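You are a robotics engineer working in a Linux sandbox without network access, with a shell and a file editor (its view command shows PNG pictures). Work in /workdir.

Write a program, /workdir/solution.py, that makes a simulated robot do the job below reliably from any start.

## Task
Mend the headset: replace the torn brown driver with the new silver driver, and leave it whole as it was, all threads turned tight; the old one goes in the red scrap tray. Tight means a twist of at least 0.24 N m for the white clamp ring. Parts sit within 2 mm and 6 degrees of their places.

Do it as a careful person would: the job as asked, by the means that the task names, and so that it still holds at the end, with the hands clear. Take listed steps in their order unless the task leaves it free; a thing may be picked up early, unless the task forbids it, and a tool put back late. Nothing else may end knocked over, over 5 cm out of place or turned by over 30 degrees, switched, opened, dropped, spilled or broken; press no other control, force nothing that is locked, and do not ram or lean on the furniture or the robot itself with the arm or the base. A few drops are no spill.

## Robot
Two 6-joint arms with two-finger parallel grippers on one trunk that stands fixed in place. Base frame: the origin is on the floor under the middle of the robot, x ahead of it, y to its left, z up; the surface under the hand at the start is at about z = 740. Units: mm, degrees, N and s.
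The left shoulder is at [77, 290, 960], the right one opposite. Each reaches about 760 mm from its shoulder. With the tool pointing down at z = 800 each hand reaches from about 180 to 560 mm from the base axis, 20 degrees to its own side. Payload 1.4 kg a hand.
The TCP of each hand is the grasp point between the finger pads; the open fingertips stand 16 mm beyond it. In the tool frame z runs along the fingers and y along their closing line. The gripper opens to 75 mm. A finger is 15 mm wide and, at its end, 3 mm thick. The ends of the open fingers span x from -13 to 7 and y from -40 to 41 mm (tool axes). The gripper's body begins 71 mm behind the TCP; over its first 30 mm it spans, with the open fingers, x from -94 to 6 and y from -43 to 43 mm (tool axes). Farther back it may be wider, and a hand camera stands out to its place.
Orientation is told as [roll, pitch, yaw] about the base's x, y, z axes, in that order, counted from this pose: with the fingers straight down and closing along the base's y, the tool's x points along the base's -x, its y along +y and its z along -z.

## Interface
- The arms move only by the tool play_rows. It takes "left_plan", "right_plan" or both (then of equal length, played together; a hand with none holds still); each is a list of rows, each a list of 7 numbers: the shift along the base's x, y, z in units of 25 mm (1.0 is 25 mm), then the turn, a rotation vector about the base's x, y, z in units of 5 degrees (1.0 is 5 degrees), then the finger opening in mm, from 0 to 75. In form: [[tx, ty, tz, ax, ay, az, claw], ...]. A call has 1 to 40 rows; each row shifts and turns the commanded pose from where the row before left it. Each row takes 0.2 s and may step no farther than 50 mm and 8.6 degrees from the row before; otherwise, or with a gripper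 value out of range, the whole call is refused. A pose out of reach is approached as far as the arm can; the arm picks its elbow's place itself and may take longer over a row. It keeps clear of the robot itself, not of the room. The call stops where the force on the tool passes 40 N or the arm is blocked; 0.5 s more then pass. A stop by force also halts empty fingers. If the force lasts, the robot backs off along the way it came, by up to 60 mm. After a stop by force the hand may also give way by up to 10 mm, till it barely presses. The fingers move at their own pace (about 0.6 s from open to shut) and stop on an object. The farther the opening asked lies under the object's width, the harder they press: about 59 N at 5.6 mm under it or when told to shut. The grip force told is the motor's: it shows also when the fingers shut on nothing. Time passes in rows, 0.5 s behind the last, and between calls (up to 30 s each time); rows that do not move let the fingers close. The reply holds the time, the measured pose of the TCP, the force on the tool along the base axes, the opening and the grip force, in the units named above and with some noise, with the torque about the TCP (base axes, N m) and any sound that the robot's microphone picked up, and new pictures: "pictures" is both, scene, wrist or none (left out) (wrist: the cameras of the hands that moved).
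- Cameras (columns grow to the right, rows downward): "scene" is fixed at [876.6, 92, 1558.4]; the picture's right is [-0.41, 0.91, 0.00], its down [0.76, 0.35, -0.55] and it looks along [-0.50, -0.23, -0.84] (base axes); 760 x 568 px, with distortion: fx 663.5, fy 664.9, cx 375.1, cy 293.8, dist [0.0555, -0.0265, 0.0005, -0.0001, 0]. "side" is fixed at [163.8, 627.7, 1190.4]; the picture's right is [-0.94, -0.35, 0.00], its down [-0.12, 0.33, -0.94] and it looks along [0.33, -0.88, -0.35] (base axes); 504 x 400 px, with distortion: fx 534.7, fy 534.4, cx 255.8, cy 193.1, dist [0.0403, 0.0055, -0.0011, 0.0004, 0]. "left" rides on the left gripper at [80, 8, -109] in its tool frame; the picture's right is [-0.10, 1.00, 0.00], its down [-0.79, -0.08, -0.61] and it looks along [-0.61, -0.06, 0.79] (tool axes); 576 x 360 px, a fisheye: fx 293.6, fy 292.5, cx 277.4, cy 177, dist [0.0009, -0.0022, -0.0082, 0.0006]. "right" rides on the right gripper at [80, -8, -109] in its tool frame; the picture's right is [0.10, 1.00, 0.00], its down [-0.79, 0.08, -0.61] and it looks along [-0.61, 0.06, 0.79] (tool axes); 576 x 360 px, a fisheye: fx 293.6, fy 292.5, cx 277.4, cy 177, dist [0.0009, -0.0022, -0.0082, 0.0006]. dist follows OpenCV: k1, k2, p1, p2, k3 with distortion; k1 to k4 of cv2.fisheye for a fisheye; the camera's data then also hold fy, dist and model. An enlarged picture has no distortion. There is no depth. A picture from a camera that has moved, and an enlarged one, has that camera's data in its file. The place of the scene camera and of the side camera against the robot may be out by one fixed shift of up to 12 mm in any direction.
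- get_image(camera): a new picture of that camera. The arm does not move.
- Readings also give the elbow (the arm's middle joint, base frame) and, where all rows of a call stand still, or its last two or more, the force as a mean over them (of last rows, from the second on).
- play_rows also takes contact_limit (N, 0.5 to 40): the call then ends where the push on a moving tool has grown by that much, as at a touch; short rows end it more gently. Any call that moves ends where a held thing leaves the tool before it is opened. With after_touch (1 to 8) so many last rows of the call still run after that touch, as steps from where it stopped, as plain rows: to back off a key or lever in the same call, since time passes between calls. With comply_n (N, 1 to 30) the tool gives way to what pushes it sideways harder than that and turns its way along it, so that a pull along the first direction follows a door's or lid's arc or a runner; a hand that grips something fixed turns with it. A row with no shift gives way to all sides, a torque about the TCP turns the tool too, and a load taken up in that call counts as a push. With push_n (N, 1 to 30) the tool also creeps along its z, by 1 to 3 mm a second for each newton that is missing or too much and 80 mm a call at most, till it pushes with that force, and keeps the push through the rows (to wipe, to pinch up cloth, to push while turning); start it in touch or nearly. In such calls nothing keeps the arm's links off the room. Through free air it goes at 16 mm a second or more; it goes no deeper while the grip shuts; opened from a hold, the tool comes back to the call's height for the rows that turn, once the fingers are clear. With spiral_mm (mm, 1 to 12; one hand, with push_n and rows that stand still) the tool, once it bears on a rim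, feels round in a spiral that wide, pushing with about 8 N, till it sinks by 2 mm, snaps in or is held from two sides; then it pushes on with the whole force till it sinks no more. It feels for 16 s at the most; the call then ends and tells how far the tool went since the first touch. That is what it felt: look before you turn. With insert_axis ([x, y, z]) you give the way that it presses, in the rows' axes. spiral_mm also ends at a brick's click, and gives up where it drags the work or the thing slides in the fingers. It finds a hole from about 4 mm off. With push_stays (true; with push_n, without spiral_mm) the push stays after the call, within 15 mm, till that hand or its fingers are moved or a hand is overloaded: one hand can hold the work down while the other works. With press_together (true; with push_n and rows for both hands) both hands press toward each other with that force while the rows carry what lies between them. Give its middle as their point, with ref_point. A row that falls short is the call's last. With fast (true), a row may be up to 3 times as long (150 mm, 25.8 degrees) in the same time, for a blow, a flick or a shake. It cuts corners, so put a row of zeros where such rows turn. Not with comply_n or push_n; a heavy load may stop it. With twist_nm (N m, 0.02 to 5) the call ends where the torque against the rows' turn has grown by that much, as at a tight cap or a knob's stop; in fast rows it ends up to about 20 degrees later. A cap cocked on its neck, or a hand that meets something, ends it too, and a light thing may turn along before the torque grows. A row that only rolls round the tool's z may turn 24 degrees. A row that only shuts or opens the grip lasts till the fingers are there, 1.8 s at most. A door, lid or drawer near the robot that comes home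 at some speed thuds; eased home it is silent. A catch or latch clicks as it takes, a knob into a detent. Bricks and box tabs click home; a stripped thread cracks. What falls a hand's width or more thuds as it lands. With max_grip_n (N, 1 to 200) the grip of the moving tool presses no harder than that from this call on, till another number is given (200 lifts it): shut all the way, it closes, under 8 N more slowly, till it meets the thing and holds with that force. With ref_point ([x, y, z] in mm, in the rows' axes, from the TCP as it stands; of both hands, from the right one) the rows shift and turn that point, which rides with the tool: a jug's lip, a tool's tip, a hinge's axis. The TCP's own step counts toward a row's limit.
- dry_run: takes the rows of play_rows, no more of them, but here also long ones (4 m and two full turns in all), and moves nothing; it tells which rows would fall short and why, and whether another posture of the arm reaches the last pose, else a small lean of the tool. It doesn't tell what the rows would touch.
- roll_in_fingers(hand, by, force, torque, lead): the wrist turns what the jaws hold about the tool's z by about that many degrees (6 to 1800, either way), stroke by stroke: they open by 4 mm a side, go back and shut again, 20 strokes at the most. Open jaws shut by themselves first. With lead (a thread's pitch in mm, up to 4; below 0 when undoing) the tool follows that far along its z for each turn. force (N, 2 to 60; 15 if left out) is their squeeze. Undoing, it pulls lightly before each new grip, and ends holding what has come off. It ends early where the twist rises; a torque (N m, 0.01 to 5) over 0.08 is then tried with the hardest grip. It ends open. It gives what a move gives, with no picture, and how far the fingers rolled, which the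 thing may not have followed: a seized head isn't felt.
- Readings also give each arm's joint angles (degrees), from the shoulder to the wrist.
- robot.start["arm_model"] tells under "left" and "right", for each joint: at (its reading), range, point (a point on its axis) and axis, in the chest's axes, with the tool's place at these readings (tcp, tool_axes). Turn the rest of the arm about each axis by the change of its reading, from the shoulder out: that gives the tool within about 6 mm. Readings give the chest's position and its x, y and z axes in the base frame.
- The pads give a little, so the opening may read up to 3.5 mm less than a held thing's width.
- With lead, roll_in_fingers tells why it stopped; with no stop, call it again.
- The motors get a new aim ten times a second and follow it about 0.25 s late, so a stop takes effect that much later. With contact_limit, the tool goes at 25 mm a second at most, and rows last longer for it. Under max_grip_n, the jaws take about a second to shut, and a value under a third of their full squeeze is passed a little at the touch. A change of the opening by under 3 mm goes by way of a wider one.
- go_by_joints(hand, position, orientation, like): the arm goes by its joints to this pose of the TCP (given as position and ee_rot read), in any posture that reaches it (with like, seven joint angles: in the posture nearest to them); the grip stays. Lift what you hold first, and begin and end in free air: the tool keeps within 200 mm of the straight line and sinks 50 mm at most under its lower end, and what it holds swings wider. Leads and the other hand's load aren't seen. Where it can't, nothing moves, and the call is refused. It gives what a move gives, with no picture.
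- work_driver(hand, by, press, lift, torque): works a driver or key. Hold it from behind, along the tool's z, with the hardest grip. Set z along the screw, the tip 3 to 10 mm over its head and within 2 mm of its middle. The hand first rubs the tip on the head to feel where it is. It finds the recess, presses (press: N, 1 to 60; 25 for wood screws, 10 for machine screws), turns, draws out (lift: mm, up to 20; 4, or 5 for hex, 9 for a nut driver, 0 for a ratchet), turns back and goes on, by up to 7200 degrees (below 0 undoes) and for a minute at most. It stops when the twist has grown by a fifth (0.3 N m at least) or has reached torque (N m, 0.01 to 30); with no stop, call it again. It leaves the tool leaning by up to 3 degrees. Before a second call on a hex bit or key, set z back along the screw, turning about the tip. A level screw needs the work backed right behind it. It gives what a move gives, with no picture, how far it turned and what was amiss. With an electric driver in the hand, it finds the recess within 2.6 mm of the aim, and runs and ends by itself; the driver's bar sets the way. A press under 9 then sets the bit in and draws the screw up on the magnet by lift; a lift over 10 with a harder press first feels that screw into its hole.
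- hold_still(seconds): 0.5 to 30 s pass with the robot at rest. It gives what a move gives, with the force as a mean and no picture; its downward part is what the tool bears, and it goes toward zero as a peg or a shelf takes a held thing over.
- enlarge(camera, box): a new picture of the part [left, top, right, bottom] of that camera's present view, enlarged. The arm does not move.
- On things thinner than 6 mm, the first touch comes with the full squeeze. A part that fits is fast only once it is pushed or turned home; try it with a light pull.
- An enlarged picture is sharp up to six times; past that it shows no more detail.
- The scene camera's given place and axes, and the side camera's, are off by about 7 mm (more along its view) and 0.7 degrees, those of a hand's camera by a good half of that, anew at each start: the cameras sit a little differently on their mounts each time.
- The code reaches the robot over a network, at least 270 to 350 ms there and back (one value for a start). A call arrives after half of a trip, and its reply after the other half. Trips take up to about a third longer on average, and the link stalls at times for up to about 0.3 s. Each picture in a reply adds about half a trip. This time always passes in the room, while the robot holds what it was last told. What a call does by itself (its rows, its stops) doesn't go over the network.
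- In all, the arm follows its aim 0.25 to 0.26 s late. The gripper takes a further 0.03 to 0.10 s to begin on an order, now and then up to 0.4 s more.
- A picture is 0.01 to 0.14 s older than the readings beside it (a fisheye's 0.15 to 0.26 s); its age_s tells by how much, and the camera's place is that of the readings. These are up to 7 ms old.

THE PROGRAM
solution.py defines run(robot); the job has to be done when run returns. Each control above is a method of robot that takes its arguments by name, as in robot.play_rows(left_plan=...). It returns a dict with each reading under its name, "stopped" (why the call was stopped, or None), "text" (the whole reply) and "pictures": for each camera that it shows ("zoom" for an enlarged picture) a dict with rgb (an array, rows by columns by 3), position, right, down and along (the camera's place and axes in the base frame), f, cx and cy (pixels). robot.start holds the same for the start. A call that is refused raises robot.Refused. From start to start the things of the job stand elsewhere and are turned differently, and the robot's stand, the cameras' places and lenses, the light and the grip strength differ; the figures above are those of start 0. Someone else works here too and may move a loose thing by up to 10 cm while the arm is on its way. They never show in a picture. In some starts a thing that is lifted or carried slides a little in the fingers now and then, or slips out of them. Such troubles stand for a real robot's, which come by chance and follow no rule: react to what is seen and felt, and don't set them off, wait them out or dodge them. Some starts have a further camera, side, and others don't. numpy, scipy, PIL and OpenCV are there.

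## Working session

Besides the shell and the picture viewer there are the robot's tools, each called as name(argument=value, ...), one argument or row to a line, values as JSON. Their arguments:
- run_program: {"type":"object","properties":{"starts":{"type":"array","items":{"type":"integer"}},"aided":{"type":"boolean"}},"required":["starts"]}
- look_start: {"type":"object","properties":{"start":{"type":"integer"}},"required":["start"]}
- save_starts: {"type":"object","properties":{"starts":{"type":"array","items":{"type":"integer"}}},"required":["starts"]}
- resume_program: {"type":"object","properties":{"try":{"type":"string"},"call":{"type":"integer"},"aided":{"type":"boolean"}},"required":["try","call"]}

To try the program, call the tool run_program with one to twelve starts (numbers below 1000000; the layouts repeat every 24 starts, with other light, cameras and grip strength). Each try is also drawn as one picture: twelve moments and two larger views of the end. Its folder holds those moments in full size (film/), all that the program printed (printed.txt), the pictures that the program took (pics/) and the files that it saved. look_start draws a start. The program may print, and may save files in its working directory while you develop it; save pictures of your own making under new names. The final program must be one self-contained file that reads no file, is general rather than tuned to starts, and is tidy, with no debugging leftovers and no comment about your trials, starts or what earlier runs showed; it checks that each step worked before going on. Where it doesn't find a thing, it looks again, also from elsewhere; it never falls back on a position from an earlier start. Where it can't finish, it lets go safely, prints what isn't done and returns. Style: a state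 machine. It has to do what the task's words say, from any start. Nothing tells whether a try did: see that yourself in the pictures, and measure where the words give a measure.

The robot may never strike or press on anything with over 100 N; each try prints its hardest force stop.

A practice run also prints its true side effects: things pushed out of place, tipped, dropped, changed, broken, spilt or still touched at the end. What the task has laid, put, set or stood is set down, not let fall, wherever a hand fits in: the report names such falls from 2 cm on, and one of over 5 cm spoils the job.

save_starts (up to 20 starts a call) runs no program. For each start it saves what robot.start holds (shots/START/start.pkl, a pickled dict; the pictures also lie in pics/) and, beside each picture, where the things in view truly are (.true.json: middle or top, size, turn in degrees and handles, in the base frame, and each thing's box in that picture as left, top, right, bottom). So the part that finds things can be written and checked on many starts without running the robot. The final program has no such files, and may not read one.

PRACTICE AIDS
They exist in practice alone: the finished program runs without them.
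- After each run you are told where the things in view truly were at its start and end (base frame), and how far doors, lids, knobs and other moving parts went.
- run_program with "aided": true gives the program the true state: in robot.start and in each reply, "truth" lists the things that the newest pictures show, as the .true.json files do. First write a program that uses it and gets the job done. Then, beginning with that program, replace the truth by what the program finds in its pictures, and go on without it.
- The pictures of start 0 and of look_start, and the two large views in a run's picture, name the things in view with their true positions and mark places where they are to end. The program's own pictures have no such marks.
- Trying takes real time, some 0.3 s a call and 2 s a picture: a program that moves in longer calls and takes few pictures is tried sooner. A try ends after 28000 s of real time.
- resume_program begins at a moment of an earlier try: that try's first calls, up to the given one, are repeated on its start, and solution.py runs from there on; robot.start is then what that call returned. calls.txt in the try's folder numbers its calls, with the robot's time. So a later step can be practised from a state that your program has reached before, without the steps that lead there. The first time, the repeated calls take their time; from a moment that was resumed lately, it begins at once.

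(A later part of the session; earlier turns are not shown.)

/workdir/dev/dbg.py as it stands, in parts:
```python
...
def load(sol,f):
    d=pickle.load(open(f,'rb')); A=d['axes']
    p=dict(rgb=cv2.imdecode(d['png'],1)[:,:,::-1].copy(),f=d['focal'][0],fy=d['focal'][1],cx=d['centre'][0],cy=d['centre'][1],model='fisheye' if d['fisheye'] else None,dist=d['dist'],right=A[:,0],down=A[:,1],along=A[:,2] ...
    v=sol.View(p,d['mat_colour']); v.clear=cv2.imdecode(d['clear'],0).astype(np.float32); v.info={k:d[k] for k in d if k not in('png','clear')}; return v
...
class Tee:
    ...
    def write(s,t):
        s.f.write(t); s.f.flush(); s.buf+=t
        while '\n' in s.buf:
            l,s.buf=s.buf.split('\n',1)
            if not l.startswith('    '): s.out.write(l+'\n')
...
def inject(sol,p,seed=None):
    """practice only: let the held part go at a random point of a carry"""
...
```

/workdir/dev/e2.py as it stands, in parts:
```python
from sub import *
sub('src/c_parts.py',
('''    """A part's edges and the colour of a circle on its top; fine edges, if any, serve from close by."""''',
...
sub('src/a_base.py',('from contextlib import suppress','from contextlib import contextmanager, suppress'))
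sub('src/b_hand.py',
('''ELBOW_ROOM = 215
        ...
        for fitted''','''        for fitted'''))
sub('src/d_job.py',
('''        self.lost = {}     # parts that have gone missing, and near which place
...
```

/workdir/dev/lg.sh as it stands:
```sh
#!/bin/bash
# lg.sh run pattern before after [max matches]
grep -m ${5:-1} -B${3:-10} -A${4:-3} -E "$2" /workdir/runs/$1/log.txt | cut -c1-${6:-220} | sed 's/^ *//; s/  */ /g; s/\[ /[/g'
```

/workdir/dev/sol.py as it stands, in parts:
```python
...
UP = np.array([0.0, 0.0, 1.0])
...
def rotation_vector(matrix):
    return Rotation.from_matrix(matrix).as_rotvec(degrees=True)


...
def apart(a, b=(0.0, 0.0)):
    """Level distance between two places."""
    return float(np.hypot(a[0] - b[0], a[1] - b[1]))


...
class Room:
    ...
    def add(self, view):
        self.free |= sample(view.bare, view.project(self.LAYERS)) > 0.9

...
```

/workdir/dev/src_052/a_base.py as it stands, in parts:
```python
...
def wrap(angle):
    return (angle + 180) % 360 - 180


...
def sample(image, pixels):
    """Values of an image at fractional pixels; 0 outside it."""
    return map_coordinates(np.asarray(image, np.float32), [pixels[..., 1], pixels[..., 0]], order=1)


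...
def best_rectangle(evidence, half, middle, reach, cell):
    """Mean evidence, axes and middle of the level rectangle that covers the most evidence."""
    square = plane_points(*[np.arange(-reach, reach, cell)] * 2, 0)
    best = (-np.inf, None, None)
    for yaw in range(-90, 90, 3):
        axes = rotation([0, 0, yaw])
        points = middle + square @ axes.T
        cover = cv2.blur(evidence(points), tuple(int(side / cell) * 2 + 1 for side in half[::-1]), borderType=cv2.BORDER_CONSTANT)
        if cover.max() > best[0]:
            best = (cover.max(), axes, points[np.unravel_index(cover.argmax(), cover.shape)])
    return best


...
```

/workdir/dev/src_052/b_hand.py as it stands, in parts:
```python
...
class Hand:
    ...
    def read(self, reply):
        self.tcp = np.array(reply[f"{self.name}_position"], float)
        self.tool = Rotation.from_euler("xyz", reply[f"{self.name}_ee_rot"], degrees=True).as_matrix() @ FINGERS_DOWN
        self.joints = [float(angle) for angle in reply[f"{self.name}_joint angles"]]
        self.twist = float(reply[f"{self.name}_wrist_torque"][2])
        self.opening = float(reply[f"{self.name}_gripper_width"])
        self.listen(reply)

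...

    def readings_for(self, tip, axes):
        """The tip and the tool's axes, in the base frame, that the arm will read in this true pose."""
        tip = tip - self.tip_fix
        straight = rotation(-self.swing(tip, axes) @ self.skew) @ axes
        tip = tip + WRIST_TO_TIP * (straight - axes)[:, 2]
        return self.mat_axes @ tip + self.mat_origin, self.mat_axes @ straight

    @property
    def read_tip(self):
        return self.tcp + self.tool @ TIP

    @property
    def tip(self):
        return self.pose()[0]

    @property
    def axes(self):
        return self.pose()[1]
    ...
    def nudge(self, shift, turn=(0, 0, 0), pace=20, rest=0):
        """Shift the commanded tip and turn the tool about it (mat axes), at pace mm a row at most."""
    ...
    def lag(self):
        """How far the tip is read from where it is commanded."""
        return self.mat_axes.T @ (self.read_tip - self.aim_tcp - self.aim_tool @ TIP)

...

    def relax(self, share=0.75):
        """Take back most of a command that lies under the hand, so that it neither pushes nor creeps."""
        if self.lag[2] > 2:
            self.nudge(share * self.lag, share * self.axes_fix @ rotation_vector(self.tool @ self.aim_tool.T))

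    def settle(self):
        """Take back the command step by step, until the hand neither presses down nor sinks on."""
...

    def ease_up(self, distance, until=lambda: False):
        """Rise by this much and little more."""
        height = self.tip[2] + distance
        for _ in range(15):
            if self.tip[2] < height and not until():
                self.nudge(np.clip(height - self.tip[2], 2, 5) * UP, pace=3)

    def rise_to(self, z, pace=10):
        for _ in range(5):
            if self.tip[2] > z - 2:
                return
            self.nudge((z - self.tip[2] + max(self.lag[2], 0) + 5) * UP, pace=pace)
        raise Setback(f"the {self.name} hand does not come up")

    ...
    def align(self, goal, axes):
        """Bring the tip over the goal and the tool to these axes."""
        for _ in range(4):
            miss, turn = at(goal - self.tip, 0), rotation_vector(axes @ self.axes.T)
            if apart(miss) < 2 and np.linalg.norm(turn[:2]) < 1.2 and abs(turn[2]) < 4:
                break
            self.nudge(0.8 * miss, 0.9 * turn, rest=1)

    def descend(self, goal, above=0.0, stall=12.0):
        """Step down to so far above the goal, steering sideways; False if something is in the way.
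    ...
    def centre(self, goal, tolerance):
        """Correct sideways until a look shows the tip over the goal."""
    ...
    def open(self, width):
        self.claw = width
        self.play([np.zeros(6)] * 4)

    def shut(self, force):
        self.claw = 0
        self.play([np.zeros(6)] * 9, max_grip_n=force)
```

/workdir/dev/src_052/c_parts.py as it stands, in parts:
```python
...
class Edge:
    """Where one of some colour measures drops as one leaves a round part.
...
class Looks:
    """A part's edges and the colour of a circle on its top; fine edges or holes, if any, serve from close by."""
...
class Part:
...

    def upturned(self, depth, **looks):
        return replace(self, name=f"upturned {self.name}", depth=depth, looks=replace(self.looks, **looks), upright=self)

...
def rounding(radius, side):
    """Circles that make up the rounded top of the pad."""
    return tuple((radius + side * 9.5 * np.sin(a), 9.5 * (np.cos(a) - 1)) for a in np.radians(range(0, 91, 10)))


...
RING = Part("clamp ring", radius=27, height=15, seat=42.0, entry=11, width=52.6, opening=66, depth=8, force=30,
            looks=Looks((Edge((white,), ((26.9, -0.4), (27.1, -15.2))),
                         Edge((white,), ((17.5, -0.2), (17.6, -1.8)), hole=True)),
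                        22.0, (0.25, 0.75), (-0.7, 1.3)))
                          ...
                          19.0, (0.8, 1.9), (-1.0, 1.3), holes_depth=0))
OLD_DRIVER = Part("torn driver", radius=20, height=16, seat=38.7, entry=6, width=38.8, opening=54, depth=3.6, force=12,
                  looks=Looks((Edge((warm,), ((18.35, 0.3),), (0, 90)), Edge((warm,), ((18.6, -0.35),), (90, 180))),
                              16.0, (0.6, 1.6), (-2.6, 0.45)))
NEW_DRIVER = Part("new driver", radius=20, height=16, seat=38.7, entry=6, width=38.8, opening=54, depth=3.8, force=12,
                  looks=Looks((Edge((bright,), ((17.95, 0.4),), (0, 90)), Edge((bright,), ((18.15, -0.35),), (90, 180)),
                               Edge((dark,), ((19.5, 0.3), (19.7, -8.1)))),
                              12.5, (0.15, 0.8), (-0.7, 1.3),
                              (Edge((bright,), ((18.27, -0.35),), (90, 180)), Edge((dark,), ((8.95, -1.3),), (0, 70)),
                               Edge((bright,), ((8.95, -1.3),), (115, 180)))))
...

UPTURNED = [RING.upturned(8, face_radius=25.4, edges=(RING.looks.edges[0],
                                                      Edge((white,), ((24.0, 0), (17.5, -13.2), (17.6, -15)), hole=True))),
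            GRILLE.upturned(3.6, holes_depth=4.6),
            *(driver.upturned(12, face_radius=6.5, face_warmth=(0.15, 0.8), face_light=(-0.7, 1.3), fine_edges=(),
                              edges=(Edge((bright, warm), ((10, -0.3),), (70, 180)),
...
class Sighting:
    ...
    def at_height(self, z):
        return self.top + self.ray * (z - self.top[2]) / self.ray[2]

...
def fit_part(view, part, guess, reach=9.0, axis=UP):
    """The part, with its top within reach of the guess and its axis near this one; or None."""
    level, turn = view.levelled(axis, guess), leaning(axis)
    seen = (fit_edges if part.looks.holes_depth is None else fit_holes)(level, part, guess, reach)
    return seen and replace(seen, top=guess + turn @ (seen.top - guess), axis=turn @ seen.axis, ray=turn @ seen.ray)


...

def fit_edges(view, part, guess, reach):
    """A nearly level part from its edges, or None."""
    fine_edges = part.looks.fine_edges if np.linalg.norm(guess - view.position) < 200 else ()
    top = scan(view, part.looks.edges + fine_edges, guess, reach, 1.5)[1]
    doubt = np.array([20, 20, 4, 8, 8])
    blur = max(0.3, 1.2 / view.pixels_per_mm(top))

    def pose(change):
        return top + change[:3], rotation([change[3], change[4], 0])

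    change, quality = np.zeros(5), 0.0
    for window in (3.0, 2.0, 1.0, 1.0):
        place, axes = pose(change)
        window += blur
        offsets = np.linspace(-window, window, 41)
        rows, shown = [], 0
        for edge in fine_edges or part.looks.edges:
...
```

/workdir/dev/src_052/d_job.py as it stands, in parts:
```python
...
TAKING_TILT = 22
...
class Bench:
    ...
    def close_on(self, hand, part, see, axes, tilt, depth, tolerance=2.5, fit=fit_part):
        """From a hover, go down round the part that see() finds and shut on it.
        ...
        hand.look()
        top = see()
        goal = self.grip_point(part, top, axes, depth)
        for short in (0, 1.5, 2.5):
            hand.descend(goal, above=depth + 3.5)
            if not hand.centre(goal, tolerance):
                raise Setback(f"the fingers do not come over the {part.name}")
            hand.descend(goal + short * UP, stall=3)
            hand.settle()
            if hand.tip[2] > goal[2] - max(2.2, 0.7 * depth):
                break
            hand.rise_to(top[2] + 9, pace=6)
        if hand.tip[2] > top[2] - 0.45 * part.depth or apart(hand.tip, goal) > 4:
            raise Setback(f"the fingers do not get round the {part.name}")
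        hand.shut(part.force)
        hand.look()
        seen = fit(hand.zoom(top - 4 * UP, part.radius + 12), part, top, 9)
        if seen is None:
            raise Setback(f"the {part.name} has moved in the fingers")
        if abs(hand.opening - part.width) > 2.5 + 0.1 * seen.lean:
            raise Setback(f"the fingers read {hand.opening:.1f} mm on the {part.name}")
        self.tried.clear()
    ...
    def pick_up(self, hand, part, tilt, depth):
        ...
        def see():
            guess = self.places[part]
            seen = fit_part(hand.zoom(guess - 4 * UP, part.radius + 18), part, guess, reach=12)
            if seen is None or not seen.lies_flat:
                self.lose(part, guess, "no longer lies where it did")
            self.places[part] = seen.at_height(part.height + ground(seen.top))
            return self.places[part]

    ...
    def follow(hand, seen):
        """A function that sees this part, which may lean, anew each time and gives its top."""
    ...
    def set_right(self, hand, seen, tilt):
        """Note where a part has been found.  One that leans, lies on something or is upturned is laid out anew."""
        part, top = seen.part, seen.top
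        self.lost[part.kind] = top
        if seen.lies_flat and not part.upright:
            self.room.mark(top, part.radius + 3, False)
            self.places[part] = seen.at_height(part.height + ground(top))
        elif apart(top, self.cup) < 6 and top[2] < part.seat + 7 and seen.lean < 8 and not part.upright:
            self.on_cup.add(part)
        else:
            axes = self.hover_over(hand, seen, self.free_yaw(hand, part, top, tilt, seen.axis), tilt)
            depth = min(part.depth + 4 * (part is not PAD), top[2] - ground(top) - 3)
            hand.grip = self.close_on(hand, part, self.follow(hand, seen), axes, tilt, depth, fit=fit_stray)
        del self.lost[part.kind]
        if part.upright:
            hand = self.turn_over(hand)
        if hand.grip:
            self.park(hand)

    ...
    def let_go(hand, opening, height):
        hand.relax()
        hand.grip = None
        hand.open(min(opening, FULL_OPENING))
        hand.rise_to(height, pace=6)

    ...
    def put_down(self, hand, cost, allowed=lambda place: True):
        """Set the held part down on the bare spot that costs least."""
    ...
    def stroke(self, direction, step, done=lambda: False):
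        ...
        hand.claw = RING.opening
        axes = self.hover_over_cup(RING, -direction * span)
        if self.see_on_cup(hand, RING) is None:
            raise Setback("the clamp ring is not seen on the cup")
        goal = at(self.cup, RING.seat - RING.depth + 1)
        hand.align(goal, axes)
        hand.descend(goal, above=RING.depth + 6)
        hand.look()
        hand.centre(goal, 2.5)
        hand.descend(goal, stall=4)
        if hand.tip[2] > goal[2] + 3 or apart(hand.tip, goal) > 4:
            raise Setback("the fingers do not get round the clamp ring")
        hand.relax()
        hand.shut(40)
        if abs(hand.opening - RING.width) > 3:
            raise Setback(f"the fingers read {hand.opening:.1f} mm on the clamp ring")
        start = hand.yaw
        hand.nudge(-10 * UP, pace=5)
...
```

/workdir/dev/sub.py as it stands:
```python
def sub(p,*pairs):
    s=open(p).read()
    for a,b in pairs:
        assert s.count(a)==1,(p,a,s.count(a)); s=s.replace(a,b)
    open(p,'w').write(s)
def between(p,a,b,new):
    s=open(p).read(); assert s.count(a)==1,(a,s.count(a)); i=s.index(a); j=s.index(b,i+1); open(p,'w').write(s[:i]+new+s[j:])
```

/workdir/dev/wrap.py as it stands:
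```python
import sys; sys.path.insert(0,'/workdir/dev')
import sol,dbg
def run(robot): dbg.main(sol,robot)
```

```bash
cd /workdir/dev; python3 - <<'E'
from sub import *
between('src/b_hand.py','    def relax(self','    def ease_up(','''    def relax(self, share):
        """Take back a share of the command's lead downward and round the vertical.

        The rest of the lag is the joints' sag, which would only go on if the command followed it.
        """
        if self.lag[2] > -1:
            twist = UP * (self.axes_fix @ rotation_vector(self.tool @ self.aim_tool.T))
            self.nudge(share * (self.lag[2] + 2) * UP, share * twist)

''')
sub('src/d_job.py',('''            hand.settle()
''','''            hand.relax(0.5)
'''),
('''            hand.rise_to(top[2] + 9, pace=6)
''','''            hand.rise_to(top[2] + 9, pace=6)
            hand.align(goal, axes)
'''),
('''        hand.relax()
        hand.grip = None''','''        hand.relax(0.7)
        hand.grip = None'''),
('''        hand.relax()
        hand.shut(40)''','''        hand.relax(0.5)
        hand.shut(40)'''),
('''            if seen is None or not seen.lies_flat:''','''            if seen is None or not seen.lies_flat(within=7):'''),
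('''if seen.lies_flat and not part.upright''','''if seen.lies_flat(within=4.5) and not part.upright'''))
sub('src/c_parts.py',('''    @property
    def lies_flat(self):
        return self.lean < 4.5 and''','''    def lies_flat(self, within):
        return self.lean < within and'''),
('opening=54, depth=3.8','opening=54, depth=3.6'),
('''def fit_edges(view, part, guess, reach):
    """A nearly level part from its edges, or None."""
    fine_edges = part.looks.fine_edges if np.linalg.norm(guess - view.position) < 200 else ()
''','''def fit_edges(view, part, guess, reach):
    """A nearly level part from its fine edges if it is close by and they show, else from its plain ones; or None."""
    close_by = part.looks.fine_edges and np.linalg.norm(guess - view.position) < 200
    seen = match_edges(view, part, guess, reach, part.looks.fine_edges) if close_by else None
    return seen or match_edges(view, part, guess, reach)


def match_edges(view, part, guess, reach, fine_edges=()):
'''))
E
python3 build.py; grep -n "settle\|relax\|lies_flat" sol.py; cat > t_u.py <<'E'
import sol,dbg,numpy as np,cv2,glob,re,os
from sol import *
np.set_printoptions(precision=1)
for f in ('052_start72/v0441z','052_start72/v0469z','052_start72/v0415z','052_start80/v0475z','052_start81/v0450z','052_start91/v0418z'):
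    v=dbg.load(sol,f'/workdir/runs/{f}.pkl'); g=v.info['point']+4*UP; r=fit_part(v,NEW_DRIVER,g,12); print(f,g,r and (r.top,r.at_height(16),round(r.lean,1),round(r.quality,2)))
rows=[]
for d in sorted(glob.glob('/workdir/runs/052_*')):
    gs=[np.array(list(map(float,m.split()))) for m in re.findall(r'fit new driver: guess=\[([^\]]*)\]',open(d+'/log.txt').read())]
    for f in sorted(glob.glob(d+'/v0[4-7]*z.pkl'))[::2]:
        v=dbg.load(sol,f); p=v.info['point']
        c=[g for g in gs if apart(g,p)<0.2 and abs(g[2]-p[2]-4)<0.2]
        if not c or np.linalg.norm(c[0]-v.position)>200: continue
        a,b=match_edges(v,NEW_DRIVER,c[0],9,NEW_DRIVER.looks.fine_edges),match_edges(v,NEW_DRIVER,c[0],9)
        if a and b: rows.append([apart(a.at_height(c[0][2]),b.at_height(c[0][2])),b.top[2]-a.top[2],a.lean,b.lean,a.quality,b.quality])
        elif a or b: print(f[-24:],a and a.quality,b and b.quality)
rows=np.array(rows); np.set_printoptions(precision=2); print(len(rows));print(np.percentile(rows,[0,10,50,90,100],axis=0))
E
time python3 t_u.py
```

```text
661:    def relax(self, share):
890:    def lies_flat(self, within):
1431:            hand.relax(0.5)
1473:            if seen is None or not seen.lies_flat(within=7):
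1527:        if seen.lies_flat(within=4.5) and not part.upright:
1685:        hand.relax(0.7)
1858:        hand.relax(0.5)
052_start72/v0441z [ -73.2 -127.8   16. ] (array([ -73.2, -126.1,   18.8]), array([ -73.2, -128. ,   16. ]), 2.5, np.float64(0.57))
052_start72/v0469z [ -73.1 -127.9   16. ] (array([ -72.3, -127.2,   17.8]), array([ -73. , -128.3,   16. ]), 1.5, np.float64(0.75))
052_start72/v0415z [ -12.1 -148.2   16. ] None
052_start80/v0475z [  38.7 -146.1   16. ] None
052_start81/v0450z [ 133.2 -197.4   16. ] None
052_start91/v0418z [  69.9 -242.7   16. ] None
s/052_start72/v0441z.pkl None 0.5555555555555556
s/052_start72/v0530z.pkl 1.0 None
s/052_start82/v0525z.pkl 0.9444444444444444 None
s/052_start86/v0595z.pkl 0.9666666666666667 None
89
[[ 0.02 -2.68  0.04  0.16  0.83  0.56]
 [ 0.16 -0.66  0.19  1.03  0.95  0.62]
 [ 0.52  0.93  0.86  2.32  1.    0.72]
 [ 1.41  2.29  2.14  4.27  1.    0.83]
 [ 2.19  6.7   4.9   9.39  1.    0.94]]
real	0m36.316s
user	0m33.472s
sys	0m1.123s
```

```bash
cd /workdir/dev; ./lg.sh 052_start86 'do not get round' 5 0 1 150; ./lg.sh 052_start79 'do not get round' 9 0 1 150; ./lg.sh 052_start91 'left the tool; the' 6 12 1 170; awk 'length>120{print FILENAME":"FNR": "$0}' src/*.py; python3 - <<'E'
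import ast,re
src=open('sol.py').read(); t=ast.parse(src)
names=set()
for n in ast.walk(t):
    if isinstance(n,(ast.FunctionDef,ast.ClassDef)): names.add(n.name)
    if isinstance(n,ast.Assign):
        for x in n.targets:
            for y in ast.walk(x):
                if isinstance(y,ast.Name): names.add(y.id)
                if isinstance(y,ast.Attribute): names.add(y.attr)
    if isinstance(n,(ast.Import,ast.ImportFrom)): names|={a.asname or a.name for a in n.names}
print([n for n in names if len(re.findall(r'\b'+n+r'\b',src))<2])
for f in ast.walk(t):
    if isinstance(f,ast.FunctionDef):
        st={n.id for n in ast.walk(f) if isinstance(n,ast.Name) and isinstance(n.ctx,ast.Store)}|{a.arg for a in f.args.args}
        ld={n.id for n in ast.walk(f) if isinstance(n,ast.Name) and isinstance(n.ctx,ast.Load)}
        u=st-ld-{'_','self'}
        if u: print(f.name,u)
E
```

```text
cup [64.2 29. 0.1]
fit clamp ring: guess=[64.2 29. 43. ] top=[64.5 28.5 43.6] at_h=[64.7 28.1 43. ] lean=0.4 q=0.88
[187] descend () {'above': 14} ok=True steps=2 tip-goal=[1.5 0.2 14.7]
[188] look l tip=[65.6 28.9 48.8] rpy=[0. -15.9 -63.5] jump=[0.1 -0.4 -0.5] n=[200] w=66.8
[193] descend () {'stall': 4} ok=False steps=5 tip-goal=[2.5 -0.8 3.3]
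setback: the fingers do not get round the clamp ring
[423] descend () {'above': 12.8} ok=True steps=3 tip-goal=[0.4 -0.3 14.1]
[424] look l tip=[92.6 -153.4 26.7] rpy=[-0.4 -21.3 -22.5] jump=[0.3 0. 0.4] n=[150] w=53.6
fit new driver: guess=[90.6 -152.5 16. ] top=[90.4 -152.5 16.3] at_h=[90.7 -152.6 16. ] lean=1.4 q=0.98
[427] descend () {'above': 7.3} ok=True steps=2 tip-goal=[-0.4 -0.1 6.2]
[432] descend () {'stall': 3} ok=True steps=5 tip-goal=[0.1 -0.5 -0.8]
[442] descend () {'above': 7.3} ok=True steps=5 tip-goal=[0.8 -1.2 6.6]
[446] descend () {'stall': 3} ok=True steps=4 tip-goal=[-1. 0.1 -1.3]
[456] descend () {'above': 7.3} ok=True steps=6 tip-goal=[0.1 -0.2 6.2]
[459] descend () {'stall': 3} ok=True steps=3 tip-goal=[0.1 -0. -0.5]
setback: the fingers do not get round the new driver
fit ear pad: guess=[-83.8 108.4 31.5] top=[-83.7 108.3 31.3] at_h=[-83.9 108.5 31.5] lean=0.5 q=0.99
[851] descend () {'above': 14.5} ok=True steps=1 tip-goal=[1.1 1.2 14.9]
[857] descend () {'stall': 3} ok=True steps=6 tip-goal=[0.4 -0.3 -0.3]
[859] shut 25 w=17.0 moved=[-0.1 -1. -0.4] lag=[1. 0.8 0.4]
[860] look l tip=[-79.1 145.7 19.2] rpy=[-0.4 -12.4 -3.9] jump=[0.4 0.3 0.4] n=[390] w=17.0
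fit ear pad: guess=[-83.9 108.5 31.5] top=[-81.9 108.3 31.4] at_h=[-81.9 108.3 31.5] lean=0.2 q=1.00
[862] STOPPED stopped in row 6 (left hand): the held thing left the tool; the commanded pose is now the measured one
TEXT t: 1358.7 | left_position: [347.7, 310.0, 830.5] | left_ee_rot: [0.5, -7.8, -4.5] | left_force: [1.0, 0.4, -1.0] | left_wrist_torque: [0.02, -0.01, 0.02] | left_
setback: the left arm was stopped: stopped in row 6 (left hand): the held thing left the tool; the commanded pose is now the measured one
recover
== recover at call 863, t=1359.8, real 06:55:23
[867] look l tip=[-150.8 207. 210.6] rpy=[-0.4 -11.8 -9.6] jump=[-1.7 -3.9 -0.2] n=[559, 560] w=74.9
fit* 2s ear pad: guess=[-87.5 110. 33.5] top=[-85.7 110.7 29.6] at_h=[-87.9 112.4 33.5] lean=0.6 q=1.00
fit* 2s ear pad: guess=[-102.5 122.5 33.5] top=[-85.9 110.7 29.5] at_h=[-88.1 112.4 33.5] lean=0.5 q=1.00
fit* 2s ear pad: guess=[-97. 100.5 22.8] top=[-86.2 110.7 29.7] at_h=[-82.3 107.7 22.8] lean=0.5 q=1.00
[873] look l tip=[-78.2 151.4 68.7] rpy=[-0.1 -12.8 -3.7] jump=[1.6 3.3 0.5] n=[474] w=35.8
fit* 2s ear pad: guess=[-86.2 110.7 29.7] top=[-85.9 110.5 31.2] at_h=[-84.9 109.9 29.7] lean=0.5 q=1.00
fit pad
== fit_pad at call 874, t=None, real 06:56:32
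src/a_base.py:260:         cover = cv2.blur(evidence(points), tuple(int(side / cell) * 2 + 1 for side in half[::-1]), borderType=cv2.BORDER_CONSTANT)
src/b_hand.py:43:             peak = (sample(grey, across + 0.75 * normals[:, None]) - sample(grey, across - 0.75 * normals[:, None])).argmax(1)
src/b_hand.py:175:         return all(self.kinematics.reaches(tip - tool @ TIP + lift * UP, tool, bend) for lift, bend in ((0, 42), (headroom, 34)))
src/c_parts.py:68:         return replace(self, name=f"upturned {self.name}", depth=depth, looks=replace(self.looks, **looks), upright=self)
src/c_parts.py:81: PAD = Part("ear pad", radius=47.3, height=31.5, seat=57.7, entry=10, width=18.3, opening=36, depth=11, force=25, aside=38,
src/c_parts.py:105:                                                       Edge((white,), ((24.0, 0), (17.5, -13.2), (17.6, -15)), hole=True))),
src/c_parts.py:203:     sightings = [fit_part(view, part, top, 3, axis) for _, top, axis in sorted(trials, key=lambda trial: -trial[0])[:10]]
src/c_parts.py:209:     return max(filter(None, sightings), key=lambda seen: seen.quality - (seen.lean + 5 * seen.top[2]) / 1000, default=None)
src/d_job.py:434:             taker.grip = self.close_on(taker, part, self.follow(taker, seen), axes, TAKING_TILT, part.depth + 1, fit=fit_stray)
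src/d_job.py:612:         self.put_down(hand, lambda place: max(apart(place, each.pivot) for each in self.hands) + 0.3 * apart(place, start),
['__post_init__']
```

```bash
cd /workdir/dev; python3 - <<'E'
from sub import *
sub('src/a_base.py',('''    best = (-np.inf, None, None)
''','''    window = tuple(int(side / cell) * 2 + 1 for side in half[::-1])
    best = (-np.inf, None, None)
'''),('''tuple(int(side / cell) * 2 + 1 for side in half[::-1]), borderType''','''window, borderType'''))
sub('src/b_hand.py',('''            peak = (sample(grey, across + 0.75 * normals[:, None]) - sample(grey, across - 0.75 * normals[:, None])).argmax(1)
''','''            step = 0.75 * normals[:, None]
            peak = (sample(grey, across + step) - sample(grey, across - step)).argmax(1)
'''),
('''tool, bend) for lift, bend in ((0, 42), (headroom, 34)))''','''tool, bend)
                   for lift, bend in ((0, 42), (headroom, 34)))'''))
sub('src/c_parts.py',('''        return replace(self, name=f"upturned {self.name}", depth=depth, looks=replace(self.looks, **looks), upright=self)
''','''        looks = replace(self.looks, **changes)
        return replace(self, name=f"upturned {self.name}", depth=depth, looks=looks, upright=self)
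'''),('def upturned(self, depth, **looks):','def upturned(self, depth, **changes):'),
('''force=25, aside=38,
           looks=Looks((Edge((warm, dark), rounding(37.75, 1), (85, 180)),''','''force=25,
           aside=38,
           looks=Looks((Edge((warm, dark), rounding(37.75, 1), (85, 180)),'''),
('''UPTURNED = [RING.upturned(8, face_radius=25.4, edges=(RING.looks.edges[0],
                                                      Edge((white,), ((24.0, 0), (17.5, -13.2), (17.6, -15)), hole=True))),
''','''UPTURNED = [RING.upturned(8, face_radius=25.4,
                          edges=(RING.looks.edges[0],
                                 Edge((white,), ((24.0, 0), (17.5, -13.2), (17.6, -15)), hole=True))),
'''),
('''    sightings = [fit_part(view, part, top, 3, axis) for _, top, axis in sorted(trials, key=lambda trial: -trial[0])[:10]]
''','''    trials.sort(key=lambda trial: -trial[0])
    sightings = [fit_part(view, part, top, 3, axis) for _, top, axis in trials[:10]]
'''),
('''    return max(filter(None, sightings), key=lambda seen: seen.quality - (seen.lean + 5 * seen.top[2]) / 1000, default=None)
''','''    return max(filter(None, sightings), default=None,
               key=lambda seen: seen.quality - (seen.lean + 5 * seen.top[2]) / 1000)
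'''))
sub('src/d_job.py',('''            taker.grip = self.close_on(taker, part, self.follow(taker, seen), axes, TAKING_TILT, part.depth + 1, fit=fit_stray)
''','''            taker.grip = self.close_on(taker, part, self.follow(taker, seen), axes, TAKING_TILT, part.depth + 1,
                                       fit=fit_stray)
'''),
('''        self.put_down(hand, lambda place: max(apart(place, each.pivot) for each in self.hands) + 0.3 * apart(place, start),
''','''        self.put_down(hand,
                      lambda place: max(apart(place, each.pivot) for each in self.hands) + 0.3 * apart(place, start),
'''),
('''        hand.centre(goal, 2.5)
        hand.descend(goal, stall=4)''','''        hand.centre(goal, 2.5)
        hand.descend(goal, stall=6)'''))
E
python3 build.py; python3 -c "import sol"; awk 'length>120' sol.py | wc -l; cp -r src src_055; cp wrap.py ../solution.py; python3 - <<'E'
s=open('/workdir/dev/wrap.py').read().replace('def run','dbg.inject(sol,0.25)\ndef run'); open('/workdir/dev/stress.py','w').write(s); print(s)
E
cp sol.py ../solution.py
```

```text
0
import sys; sys.path.insert(0,'/workdir/dev')
import sol,dbg
dbg.inject(sol,0.25)
def run(robot): dbg.main(sol,robot)
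```

run_program(
  starts=[97,99,102,106,108,109,111,112,113,114,116,118],
)

```text
start 97: the program ran to its end; ended at 1443 s after 917 calls; force stops 0; side effects: none; picture: runs/055_start97/film.png
truly, at the start (base frame, mm): new silver driver middle [484.0, -186.0, 760.0], turned 64.0 degrees; copper grille middle [497.0, 95.0, 789.0], turned -90.0 degrees; white clamp ring middle [497.0, 95.0, 787.0], turned -90.0 degrees; grey ear pad middle [497.0, 95.0, 793.0], turned -90.0 degrees; torn brown driver middle [497.0, 95.0, 783.0], turned -90.0 degrees; scrap top [395.0, -215.0, 756.0], turned -90.0 degrees; red scrap tray middle [395.0, -215.0, 763.0], turned -90.0 degrees; one-ear headset middle [437.0, 98.0, 768.0], turned -90.0 degrees; teal work board middle [435.0, 65.0, 756.0], turned -90.0 degrees
truly, at the end (base frame, mm): new silver driver middle [495.0, 95.0, 783.0], turned 87.0 degrees; copper grille middle [495.0, 96.0, 789.0], turned -95.0 degrees; white clamp ring middle [495.0, 95.0, 786.0], turned -62.0 degrees; grey ear pad middle [495.0, 95.0, 793.0], turned -91.0 degrees; torn brown driver middle [395.0, -215.0, 764.0], turned -103.0 degrees; scrap top [395.0, -215.0, 756.0], turned -90.0 degrees; red scrap tray middle [395.0, -215.0, 763.0], turned -90.0 degrees; one-ear headset middle [436.0, 98.0, 768.0], turned -91.0 degrees; teal work board middle [435.0, 65.0, 756.0], turned -90.0 degrees
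get bearings
loosen pad
take pad off
unscrew ring
take ring off
take grille off
take old driver out
scrap old driver
  setback: the torn driver no longer lies where it did
recover
scrap old driver
  setback: the torn driver no longer lies where it did
recover
scrap old driver
check tray
fit new driver
fit grille
set ring on
tighten ring
fit pad
The headset is mended.

start 99: the program ran to its end; ended at 1203 s after 843 calls; force stops 0; side effects: none; picture: runs/055_start99/film.png
truly, at the start (base frame, mm): new silver driver middle [506.0, 17.0, 760.0], turned 38.0 degrees; copper grille middle [547.0, 195.0, 789.0], turned -90.0 degrees; white clamp ring middle [547.0, 195.0, 787.0], turned -90.0 degrees; grey ear pad middle [547.0, 195.0, 793.0], turned -90.0 degrees; torn brown driver middle [547.0, 195.0, 783.0], turned -90.0 degrees; scrap top [445.0, -115.0, 756.0], turned -90.0 degrees; red scrap tray middle [445.0, -115.0, 763.0], turned -90.0 degrees; one-ear headset middle [487.0, 198.0, 768.0], turned -90.0 degrees; teal work board middle [485.0, 165.0, 756.0], turned -90.0 degrees
truly, at the end (base frame, mm): new silver driver middle [546.0, 195.0, 783.0], turned 56.0 degrees; copper grille middle [546.0, 194.0, 789.0], turned -96.0 degrees; white clamp ring middle [547.0, 195.0, 786.0], turned -50.0 degrees; grey ear pad middle [547.0, 195.0, 793.0], turned -88.0 degrees; torn brown driver middle [446.0, -117.0, 764.0], turned -138.0 degrees; scrap top [445.0, -115.0, 756.0], turned -90.0 degrees; red scrap tray middle [445.0, -115.0, 763.0], turned -90.0 degrees; one-ear headset middle [487.0, 198.0, 768.0], turned -91.0 degrees; teal work board middle [485.0, 165.0, 756.0], turned -90.0 degrees
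get bearings
loosen pad
take pad off
unscrew ring
take ring off
take grille off
take old driver out
scrap old driver
check tray
fit new driver
fit grille
set ring on
tighten ring
fit pad
The headset is mended.

start 102: the program ran to its end; ended at 1284 s after 858 calls; force stops 0; side effects: none; picture: runs/055_start102/film.png
truly, at the start (base frame, mm): new silver driver middle [502.0, -94.0, 760.0], turned 55.0 degrees; copper grille middle [497.0, 195.0, 789.0], turned -90.0 degrees; white clamp ring middle [497.0, 195.0, 787.0], turned -90.0 degrees; grey ear pad middle [497.0, 195.0, 793.0], turned -90.0 degrees; torn brown driver middle [497.0, 195.0, 783.0], turned -90.0 degrees; scrap top [395.0, -115.0, 756.0], turned -90.0 degrees; one-ear headset middle [437.0, 197.0, 768.0], turned -90.0 degrees; red scrap tray middle [395.0, -115.0, 763.0], turned -90.0 degrees; teal work board middle [435.0, 165.0, 756.0], turned -90.0 degrees
truly, at the end (base frame, mm): new silver driver middle [496.0, 195.0, 783.0], turned 48.0 degrees; copper grille middle [496.0, 195.0, 789.0], turned -121.0 degrees; white clamp ring middle [496.0, 194.0, 786.0], turned -49.0 degrees; grey ear pad middle [496.0, 194.0, 793.0], turned -91.0 degrees; torn brown driver middle [396.0, -117.0, 764.0], turned -140.0 degrees; scrap top [395.0, -115.0, 756.0], turned -90.0 degrees; red scrap tray middle [395.0, -115.0, 763.0], turned -90.0 degrees; one-ear headset middle [437.0, 198.0, 768.0], turned -91.0 degrees; teal work board middle [435.0, 165.0, 756.0], turned -90.0 degrees
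get bearings
loosen pad
take pad off
unscrew ring
take ring off
take grille off
take old driver out
scrap old driver
check tray
fit new driver
fit grille
  setback: the grille no longer lies where it did
recover
fit grille
set ring on
tighten ring
fit pad
The headset is mended.

start 106: the program ran to its end; ended at 1390 s after 989 calls; force stops 0; side effects: none; picture: runs/055_start106/film.png
truly, at the start (base frame, mm): new silver driver middle [492.0, -159.0, 760.0], turned -33.0 degrees; copper grille middle [497.0, 145.0, 789.0], turned -90.0 degrees; white clamp ring middle [497.0, 145.0, 787.0], turned -90.0 degrees; grey ear pad middle [497.0, 145.0, 793.0], turned -90.0 degrees; torn brown driver middle [497.0, 145.0, 783.0], turned -90.0 degrees; scrap top [395.0, -165.0, 756.0], turned -90.0 degrees; red scrap tray middle [395.0, -165.0, 763.0], turned -90.0 degrees; one-ear headset middle [437.0, 147.0, 768.0], turned -90.0 degrees; teal work board middle [435.0, 115.0, 756.0], turned -90.0 degrees
truly, at the end (base frame, mm): new silver driver middle [497.0, 144.0, 783.0], turned 21.0 degrees; copper grille middle [496.0, 145.0, 789.0], turned -98.0 degrees; white clamp ring middle [497.0, 144.0, 786.0], turned -52.0 degrees; grey ear pad middle [497.0, 144.0, 793.0], turned -93.0 degrees; torn brown driver middle [397.0, -166.0, 764.0], turned -144.0 degrees; scrap top [395.0, -165.0, 756.0], turned -90.0 degrees; red scrap tray middle [395.0, -165.0, 763.0], turned -90.0 degrees; one-ear headset middle [437.0, 148.0, 768.0], turned -91.0 degrees; teal work board middle [435.0, 115.0, 756.0], turned -90.0 degrees
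get bearings
loosen pad
take pad off
unscrew ring
take ring off
take grille off
take old driver out
scrap old driver
check tray
fit new driver
  setback: the new driver does not sit level in the fingers
recover
fit new driver
  setback: the new driver did not sit in its place
recover
fit new driver
fit grille
set ring on
tighten ring
fit pad
The headset is mended.

start 108: the program ran to its end; ended at 1766 s after 1197 calls; force stops 0; side effects: none; picture: runs/055_start108/film.png
truly, at the start (base frame, mm): new silver driver middle [532.0, -95.0, 760.0], turned 175.0 degrees; copper grille middle [547.0, 145.0, 789.0], turned -90.0 degrees; white clamp ring middle [547.0, 145.0, 787.0], turned -90.0 degrees; grey ear pad middle [547.0, 145.0, 793.0], turned -90.0 degrees; torn brown driver middle [547.0, 145.0, 783.0], turned -90.0 degrees; scrap top [445.0, -165.0, 756.0], turned -90.0 degrees; red scrap tray middle [445.0, -165.0, 763.0], turned -90.0 degrees; teal work board middle [485.0, 115.0, 756.0], turned -90.0 degrees; one-ear headset middle [487.0, 147.0, 768.0], turned -90.0 degrees
truly, at the end (base frame, mm): new silver driver middle [548.0, 143.0, 783.0], turned -127.0 degrees; copper grille middle [549.0, 143.0, 789.0], turned -99.0 degrees; white clamp ring middle [549.0, 143.0, 786.0], turned -31.0 degrees; grey ear pad middle [549.0, 143.0, 793.0], turned -96.0 degrees; torn brown driver middle [446.0, -166.0, 764.0], turned -137.0 degrees; scrap top [445.0, -165.0, 756.0], turned -90.0 degrees; red scrap tray middle [445.0, -165.0, 763.0], turned -90.0 degrees; one-ear headset middle [489.0, 147.0, 768.0], turned -92.0 degrees; teal work board middle [485.0, 115.0, 756.0], turned -90.0 degrees
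get bearings
loosen pad
take pad off
loosen pad
take pad off
unscrew ring
take ring off
take grille off
take old driver out
scrap old driver
check tray
fit new driver
  setback: the new driver no longer lies where it did
recover
fit new driver
  setback: the new driver did not sit in its place
recover
fit new driver
fit grille
set ring on
tighten ring
fit pad
The headset is mended.

start 109: the program ran to its end; ended at 1220 s after 872 calls; force stops 0; side effects: none; picture: runs/055_start109/film.png
truly, at the start (base frame, mm): new silver driver middle [580.0, -118.0, 760.0], turned 116.0 degrees; copper grille middle [497.0, 145.0, 789.0], turned -90.0 degrees; white clamp ring middle [497.0, 145.0, 787.0], turned -90.0 degrees; grey ear pad middle [497.0, 145.0, 793.0], turned -90.0 degrees; torn brown driver middle [497.0, 145.0, 783.0], turned -90.0 degrees; scrap top [429.0, -83.0, 756.0], turned 81.0 degrees; red scrap tray middle [429.0, -83.0, 763.0], turned 81.0 degrees; one-ear headset middle [437.0, 147.0, 768.0], turned -90.0 degrees; teal work board middle [435.0, 115.0, 756.0], turned -90.0 degrees
truly, at the end (base frame, mm): new silver driver middle [497.0, 144.0, 783.0], turned 140.0 degrees; copper grille middle [496.0, 145.0, 789.0], turned -82.0 degrees; white clamp ring middle [497.0, 144.0, 786.0], turned -44.0 degrees; grey ear pad middle [497.0, 144.0, 793.0], turned -91.0 degrees; torn brown driver middle [430.0, -83.0, 764.0], turned -134.0 degrees; scrap top [429.0, -83.0, 756.0], turned 81.0 degrees; red scrap tray middle [429.0, -83.0, 763.0], turned 81.0 degrees; one-ear headset middle [438.0, 148.0, 768.0], turned -91.0 degrees; teal work board middle [435.0, 115.0, 756.0], turned -90.0 degrees
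get bearings
loosen pad
take pad off
unscrew ring
take ring off
take grille off
take old driver out
scrap old driver
check tray
fit new driver
fit grille
set ring on
tighten ring
fit pad
The headset is mended.

start 111: the program ran to its end; ended at 1825 s after 1174 calls; force stops 0; side effects: none; picture: runs/055_start111/film.png
truly, at the start (base frame, mm): new silver driver middle [506.0, -218.0, 760.0], turned 143.0 degrees; copper grille middle [497.0, 45.0, 789.0], turned -90.0 degrees; white clamp ring middle [497.0, 45.0, 787.0], turned -90.0 degrees; grey ear pad middle [497.0, 45.0, 793.0], turned -90.0 degrees; torn brown driver middle [497.0, 45.0, 783.0], turned -90.0 degrees; scrap top [395.0, -265.0, 756.0], turned -90.0 degrees; red scrap tray middle [395.0, -265.0, 763.0], turned -90.0 degrees; one-ear headset middle [437.0, 47.0, 768.0], turned -90.0 degrees; teal work board middle [435.0, 15.0, 756.0], turned -90.0 degrees; headset leaflet middle [735.0, 18.0, 873.0], turned -86.0 degrees
truly, at the end (base frame, mm): new silver driver middle [499.0, 43.0, 783.0], turned 111.0 degrees; copper grille middle [498.0, 43.0, 789.0], turned -94.0 degrees; white clamp ring middle [499.0, 43.0, 786.0], turned -27.0 degrees; grey ear pad middle [499.0, 43.0, 793.0], turned -71.0 degrees; torn brown driver middle [396.0, -267.0, 764.0], turned -123.0 degrees; scrap top [395.0, -265.0, 756.0], turned -90.0 degrees; red scrap tray middle [395.0, -265.0, 763.0], turned -90.0 degrees; one-ear headset middle [439.0, 47.0, 768.0], turned -92.0 degrees; teal work board middle [436.0, 15.0, 756.0], turned -90.0 degrees
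get bearings
loosen pad
take pad off
loosen pad
take pad off
  setback: the fingers read 15.1 mm on the ear pad
recover
take pad off
unscrew ring
take ring off
take grille off
take old driver out
scrap old driver
check tray
fit new driver
  setback: the new driver no longer lies where it did
recover
fit new driver
  setback: the new driver does not sit level in the fingers
recover
fit new driver
fit grille
set ring on
tighten ring
fit pad
  setback: the ear pad no longer lies where it did
recover
fit pad
The headset is mended.

start 112: the program ran to its end; ended at 2070 s after 1345 calls; force stops 0; side effects: none; picture: runs/055_start112/film.png
truly, at the start (base frame, mm): new silver driver middle [636.0, -190.0, 760.0], turned 117.0 degrees; copper grille middle [547.0, 95.0, 789.0], turned -90.0 degrees; white clamp ring middle [547.0, 95.0, 787.0], turned -90.0 degrees; grey ear pad middle [547.0, 95.0, 793.0], turned -90.0 degrees; torn brown driver middle [547.0, 95.0, 783.0], turned -90.0 degrees; scrap top [472.0, -158.0, 756.0], turned 10.0 degrees; red scrap tray middle [472.0, -158.0, 763.0], turned 10.0 degrees; teal work board middle [485.0, 65.0, 756.0], turned -90.0 degrees; one-ear headset middle [487.0, 97.0, 768.0], turned -90.0 degrees
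truly, at the end (base frame, mm): new silver driver middle [549.0, 93.0, 783.0], turned 144.0 degrees; copper grille middle [548.0, 93.0, 789.0], turned -95.0 degrees; white clamp ring middle [549.0, 93.0, 786.0], turned -65.0 degrees; grey ear pad middle [549.0, 93.0, 793.0], turned -92.0 degrees; torn brown driver middle [469.0, -161.0, 764.0], turned -119.0 degrees; scrap top [472.0, -158.0, 756.0], turned 10.0 degrees; red scrap tray middle [472.0, -158.0, 763.0], turned 10.0 degrees; one-ear headset middle [489.0, 97.0, 768.0], turned -92.0 degrees; teal work board middle [485.0, 65.0, 756.0], turned -90.0 degrees
get bearings
loosen pad
take pad off
unscrew ring
take ring off
take grille off
take old driver out
scrap old driver
check tray
fit new driver
  setback: the new driver no longer lies where it did
recover
fit new driver
  setback: the new driver no longer lies where it did
recover
fit new driver
  setback: the new driver did not sit in its place
recover
fit new driver
fit grille
set ring on
tighten ring
fit pad
The headset is mended.

start 113: the program ran to its end; ended at 1377 s after 960 calls; force stops 0; side effects: none; picture: runs/055_start113/film.png
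truly, at the start (base frame, mm): new silver driver middle [403.0, -109.0, 760.0], turned -160.0 degrees; copper grille middle [447.0, 95.0, 789.0], turned -90.0 degrees; white clamp ring middle [447.0, 95.0, 787.0], turned -90.0 degrees; grey ear pad middle [447.0, 95.0, 793.0], turned -90.0 degrees; torn brown driver middle [447.0, 95.0, 783.0], turned -90.0 degrees; scrap top [345.0, -215.0, 756.0], turned -90.0 degrees; one-ear headset middle [387.0, 97.0, 768.0], turned -90.0 degrees; teal work board middle [385.0, 65.0, 756.0], turned -90.0 degrees; red scrap tray middle [345.0, -215.0, 763.0], turned -90.0 degrees
truly, at the end (base frame, mm): new silver driver middle [446.0, 94.0, 783.0], turned -118.0 degrees; copper grille middle [446.0, 94.0, 789.0], turned -91.0 degrees; white clamp ring middle [447.0, 94.0, 786.0], turned -48.0 degrees; grey ear pad middle [447.0, 94.0, 793.0], turned -86.0 degrees; torn brown driver middle [346.0, -216.0, 764.0], turned -131.0 degrees; scrap top [345.0, -215.0, 756.0], turned -90.0 degrees; red scrap tray middle [345.0, -215.0, 763.0], turned -90.0 degrees; one-ear headset middle [387.0, 98.0, 768.0], turned -91.0 degrees; teal work board middle [385.0, 65.0, 756.0], turned -90.0 degrees
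get bearings
loosen pad
take pad off
unscrew ring
take ring off
take grille off
take old driver out
scrap old driver
check tray
fit new driver
  setback: the new driver does not sit level in the fingers
recover
fit new driver
  setback: the new driver did not sit in its place
recover
fit new driver
fit grille
set ring on
tighten ring
fit pad
The headset is mended.

start 114: the program ran to its end; ended at 1677 s after 1147 calls; force stops 0; side effects: none; picture: runs/055_start114/film.png
truly, at the start (base frame, mm): new silver driver middle [500.0, -106.0, 760.0], turned -35.0 degrees; copper grille middle [547.0, 95.0, 789.0], turned -90.0 degrees; white clamp ring middle [547.0, 95.0, 787.0], turned -90.0 degrees; grey ear pad middle [547.0, 95.0, 793.0], turned -90.0 degrees; torn brown driver middle [547.0, 95.0, 783.0], turned -90.0 degrees; scrap top [445.0, -215.0, 756.0], turned -90.0 degrees; red scrap tray middle [445.0, -215.0, 763.0], turned -90.0 degrees; one-ear headset middle [487.0, 98.0, 768.0], turned -90.0 degrees; teal work board middle [485.0, 65.0, 756.0], turned -90.0 degrees
truly, at the end (base frame, mm): new silver driver middle [546.0, 95.0, 783.0], turned 7.0 degrees; copper grille middle [546.0, 95.0, 789.0], turned -95.0 degrees; white clamp ring middle [546.0, 95.0, 786.0], turned -41.0 degrees; grey ear pad middle [546.0, 95.0, 793.0], turned -88.0 degrees; torn brown driver middle [446.0, -216.0, 764.0], turned -127.0 degrees; scrap top [445.0, -215.0, 756.0], turned -90.0 degrees; red scrap tray middle [445.0, -215.0, 763.0], turned -90.0 degrees; one-ear headset middle [486.0, 98.0, 768.0], turned -91.0 degrees; teal work board middle [485.0, 65.0, 756.0], turned -90.0 degrees
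get bearings
loosen pad
take pad off
unscrew ring
take ring off
take grille off
take old driver out
scrap old driver
check tray
fit new driver
  setback: the new driver does not sit level in the fingers
recover
fit new driver
fit grille
set ring on
tighten ring
fit pad
The headset is mended.

start 116: the program ran to its end; ended at 1169 s after 820 calls; force stops 0; side effects: none; picture: runs/055_start116/film.png
truly, at the start (base frame, mm): new silver driver middle [486.0, -221.0, 760.0], turned -2.0 degrees; copper grille middle [447.0, 95.0, 789.0], turned -90.0 degrees; white clamp ring middle [447.0, 95.0, 787.0], turned -90.0 degrees; grey ear pad middle [447.0, 95.0, 793.0], turned -90.0 degrees; torn brown driver middle [447.0, 95.0, 783.0], turned -90.0 degrees; scrap top [345.0, -215.0, 756.0], turned -90.0 degrees; red scrap tray middle [345.0, -215.0, 763.0], turned -90.0 degrees; one-ear headset middle [387.0, 97.0, 768.0], turned -90.0 degrees; teal work board middle [385.0, 65.0, 756.0], turned -90.0 degrees
truly, at the end (base frame, mm): new silver driver middle [446.0, 95.0, 783.0], turned 50.0 degrees; copper grille middle [445.0, 95.0, 789.0], turned -90.0 degrees; white clamp ring middle [446.0, 95.0, 786.0], turned -52.0 degrees; grey ear pad middle [446.0, 95.0, 793.0], turned -81.0 degrees; torn brown driver middle [344.0, -216.0, 764.0], turned -132.0 degrees; scrap top [345.0, -215.0, 756.0], turned -90.0 degrees; red scrap tray middle [345.0, -215.0, 763.0], turned -90.0 degrees; one-ear headset middle [386.0, 98.0, 768.0], turned -91.0 degrees; teal work board middle [385.0, 65.0, 756.0], turned -90.0 degrees
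get bearings
loosen pad
take pad off
unscrew ring
take ring off
take grille off
take old driver out
scrap old driver
check tray
fit new driver
fit grille
set ring on
tighten ring
fit pad
The headset is mended.

start 118: the program ran to its end; ended at 2970 s after 994 calls; force stops 0; side effects: none; picture: runs/055_start118/film.png
truly, at the start (base frame, mm): new silver driver middle [626.0, -185.0, 760.0], turned 85.0 degrees; copper grille middle [547.0, 95.0, 789.0], turned -90.0 degrees; white clamp ring middle [547.0, 95.0, 787.0], turned -90.0 degrees; grey ear pad middle [547.0, 95.0, 793.0], turned -90.0 degrees; torn brown driver middle [547.0, 95.0, 783.0], turned -90.0 degrees; scrap top [445.0, -215.0, 756.0], turned -90.0 degrees; red scrap tray middle [445.0, -215.0, 763.0], turned -90.0 degrees; one-ear headset middle [487.0, 97.0, 768.0], turned -90.0 degrees; teal work board middle [485.0, 65.0, 756.0], turned -90.0 degrees
truly, at the end (base frame, mm): new silver driver middle [626.0, -185.0, 760.0], turned 85.0 degrees; copper grille middle [466.0, 139.0, 765.0], turned -114.0 degrees; white clamp ring middle [403.0, 164.0, 760.0], turned 6.0 degrees; grey ear pad middle [416.0, 301.0, 767.0], turned -68.0 degrees; torn brown driver middle [455.0, 159.0, 760.0], turned -114.0 degrees; scrap top [445.0, -215.0, 756.0], turned -90.0 degrees; red scrap tray middle [445.0, -215.0, 763.0], turned -90.0 degrees; one-ear headset middle [489.0, 98.0, 768.0], turned -88.0 degrees; teal work board middle [485.0, 65.0, 756.0], turned -90.0 degrees
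get bearings
loosen pad
take pad off
unscrew ring
take ring off
take grille off
  setback: the grille is not seen on the cup
recover
  setback: the grille is not where it seemed to be
recover
  setback: the grille is not where it seemed to be
recover
  setback: the grille is not where it seemed to be
recover
  setback: the grille is not where it seemed to be
recover
  setback: the grille is not where it seemed to be
recover
  setback: the grille is not where it seemed to be
recover
  setback: the grille has moved in the fingers
recover
  setback: the grille has moved in the fingers
recover
  setback: the grille has moved in the fingers
recover
  setback: the grille has moved in the fingers
Giving up at: recover
Not done: take the torn driver out; put the torn driver in the tray; fit the new driver; fit the grille; tighten the clamp ring; fit the ear pad
```

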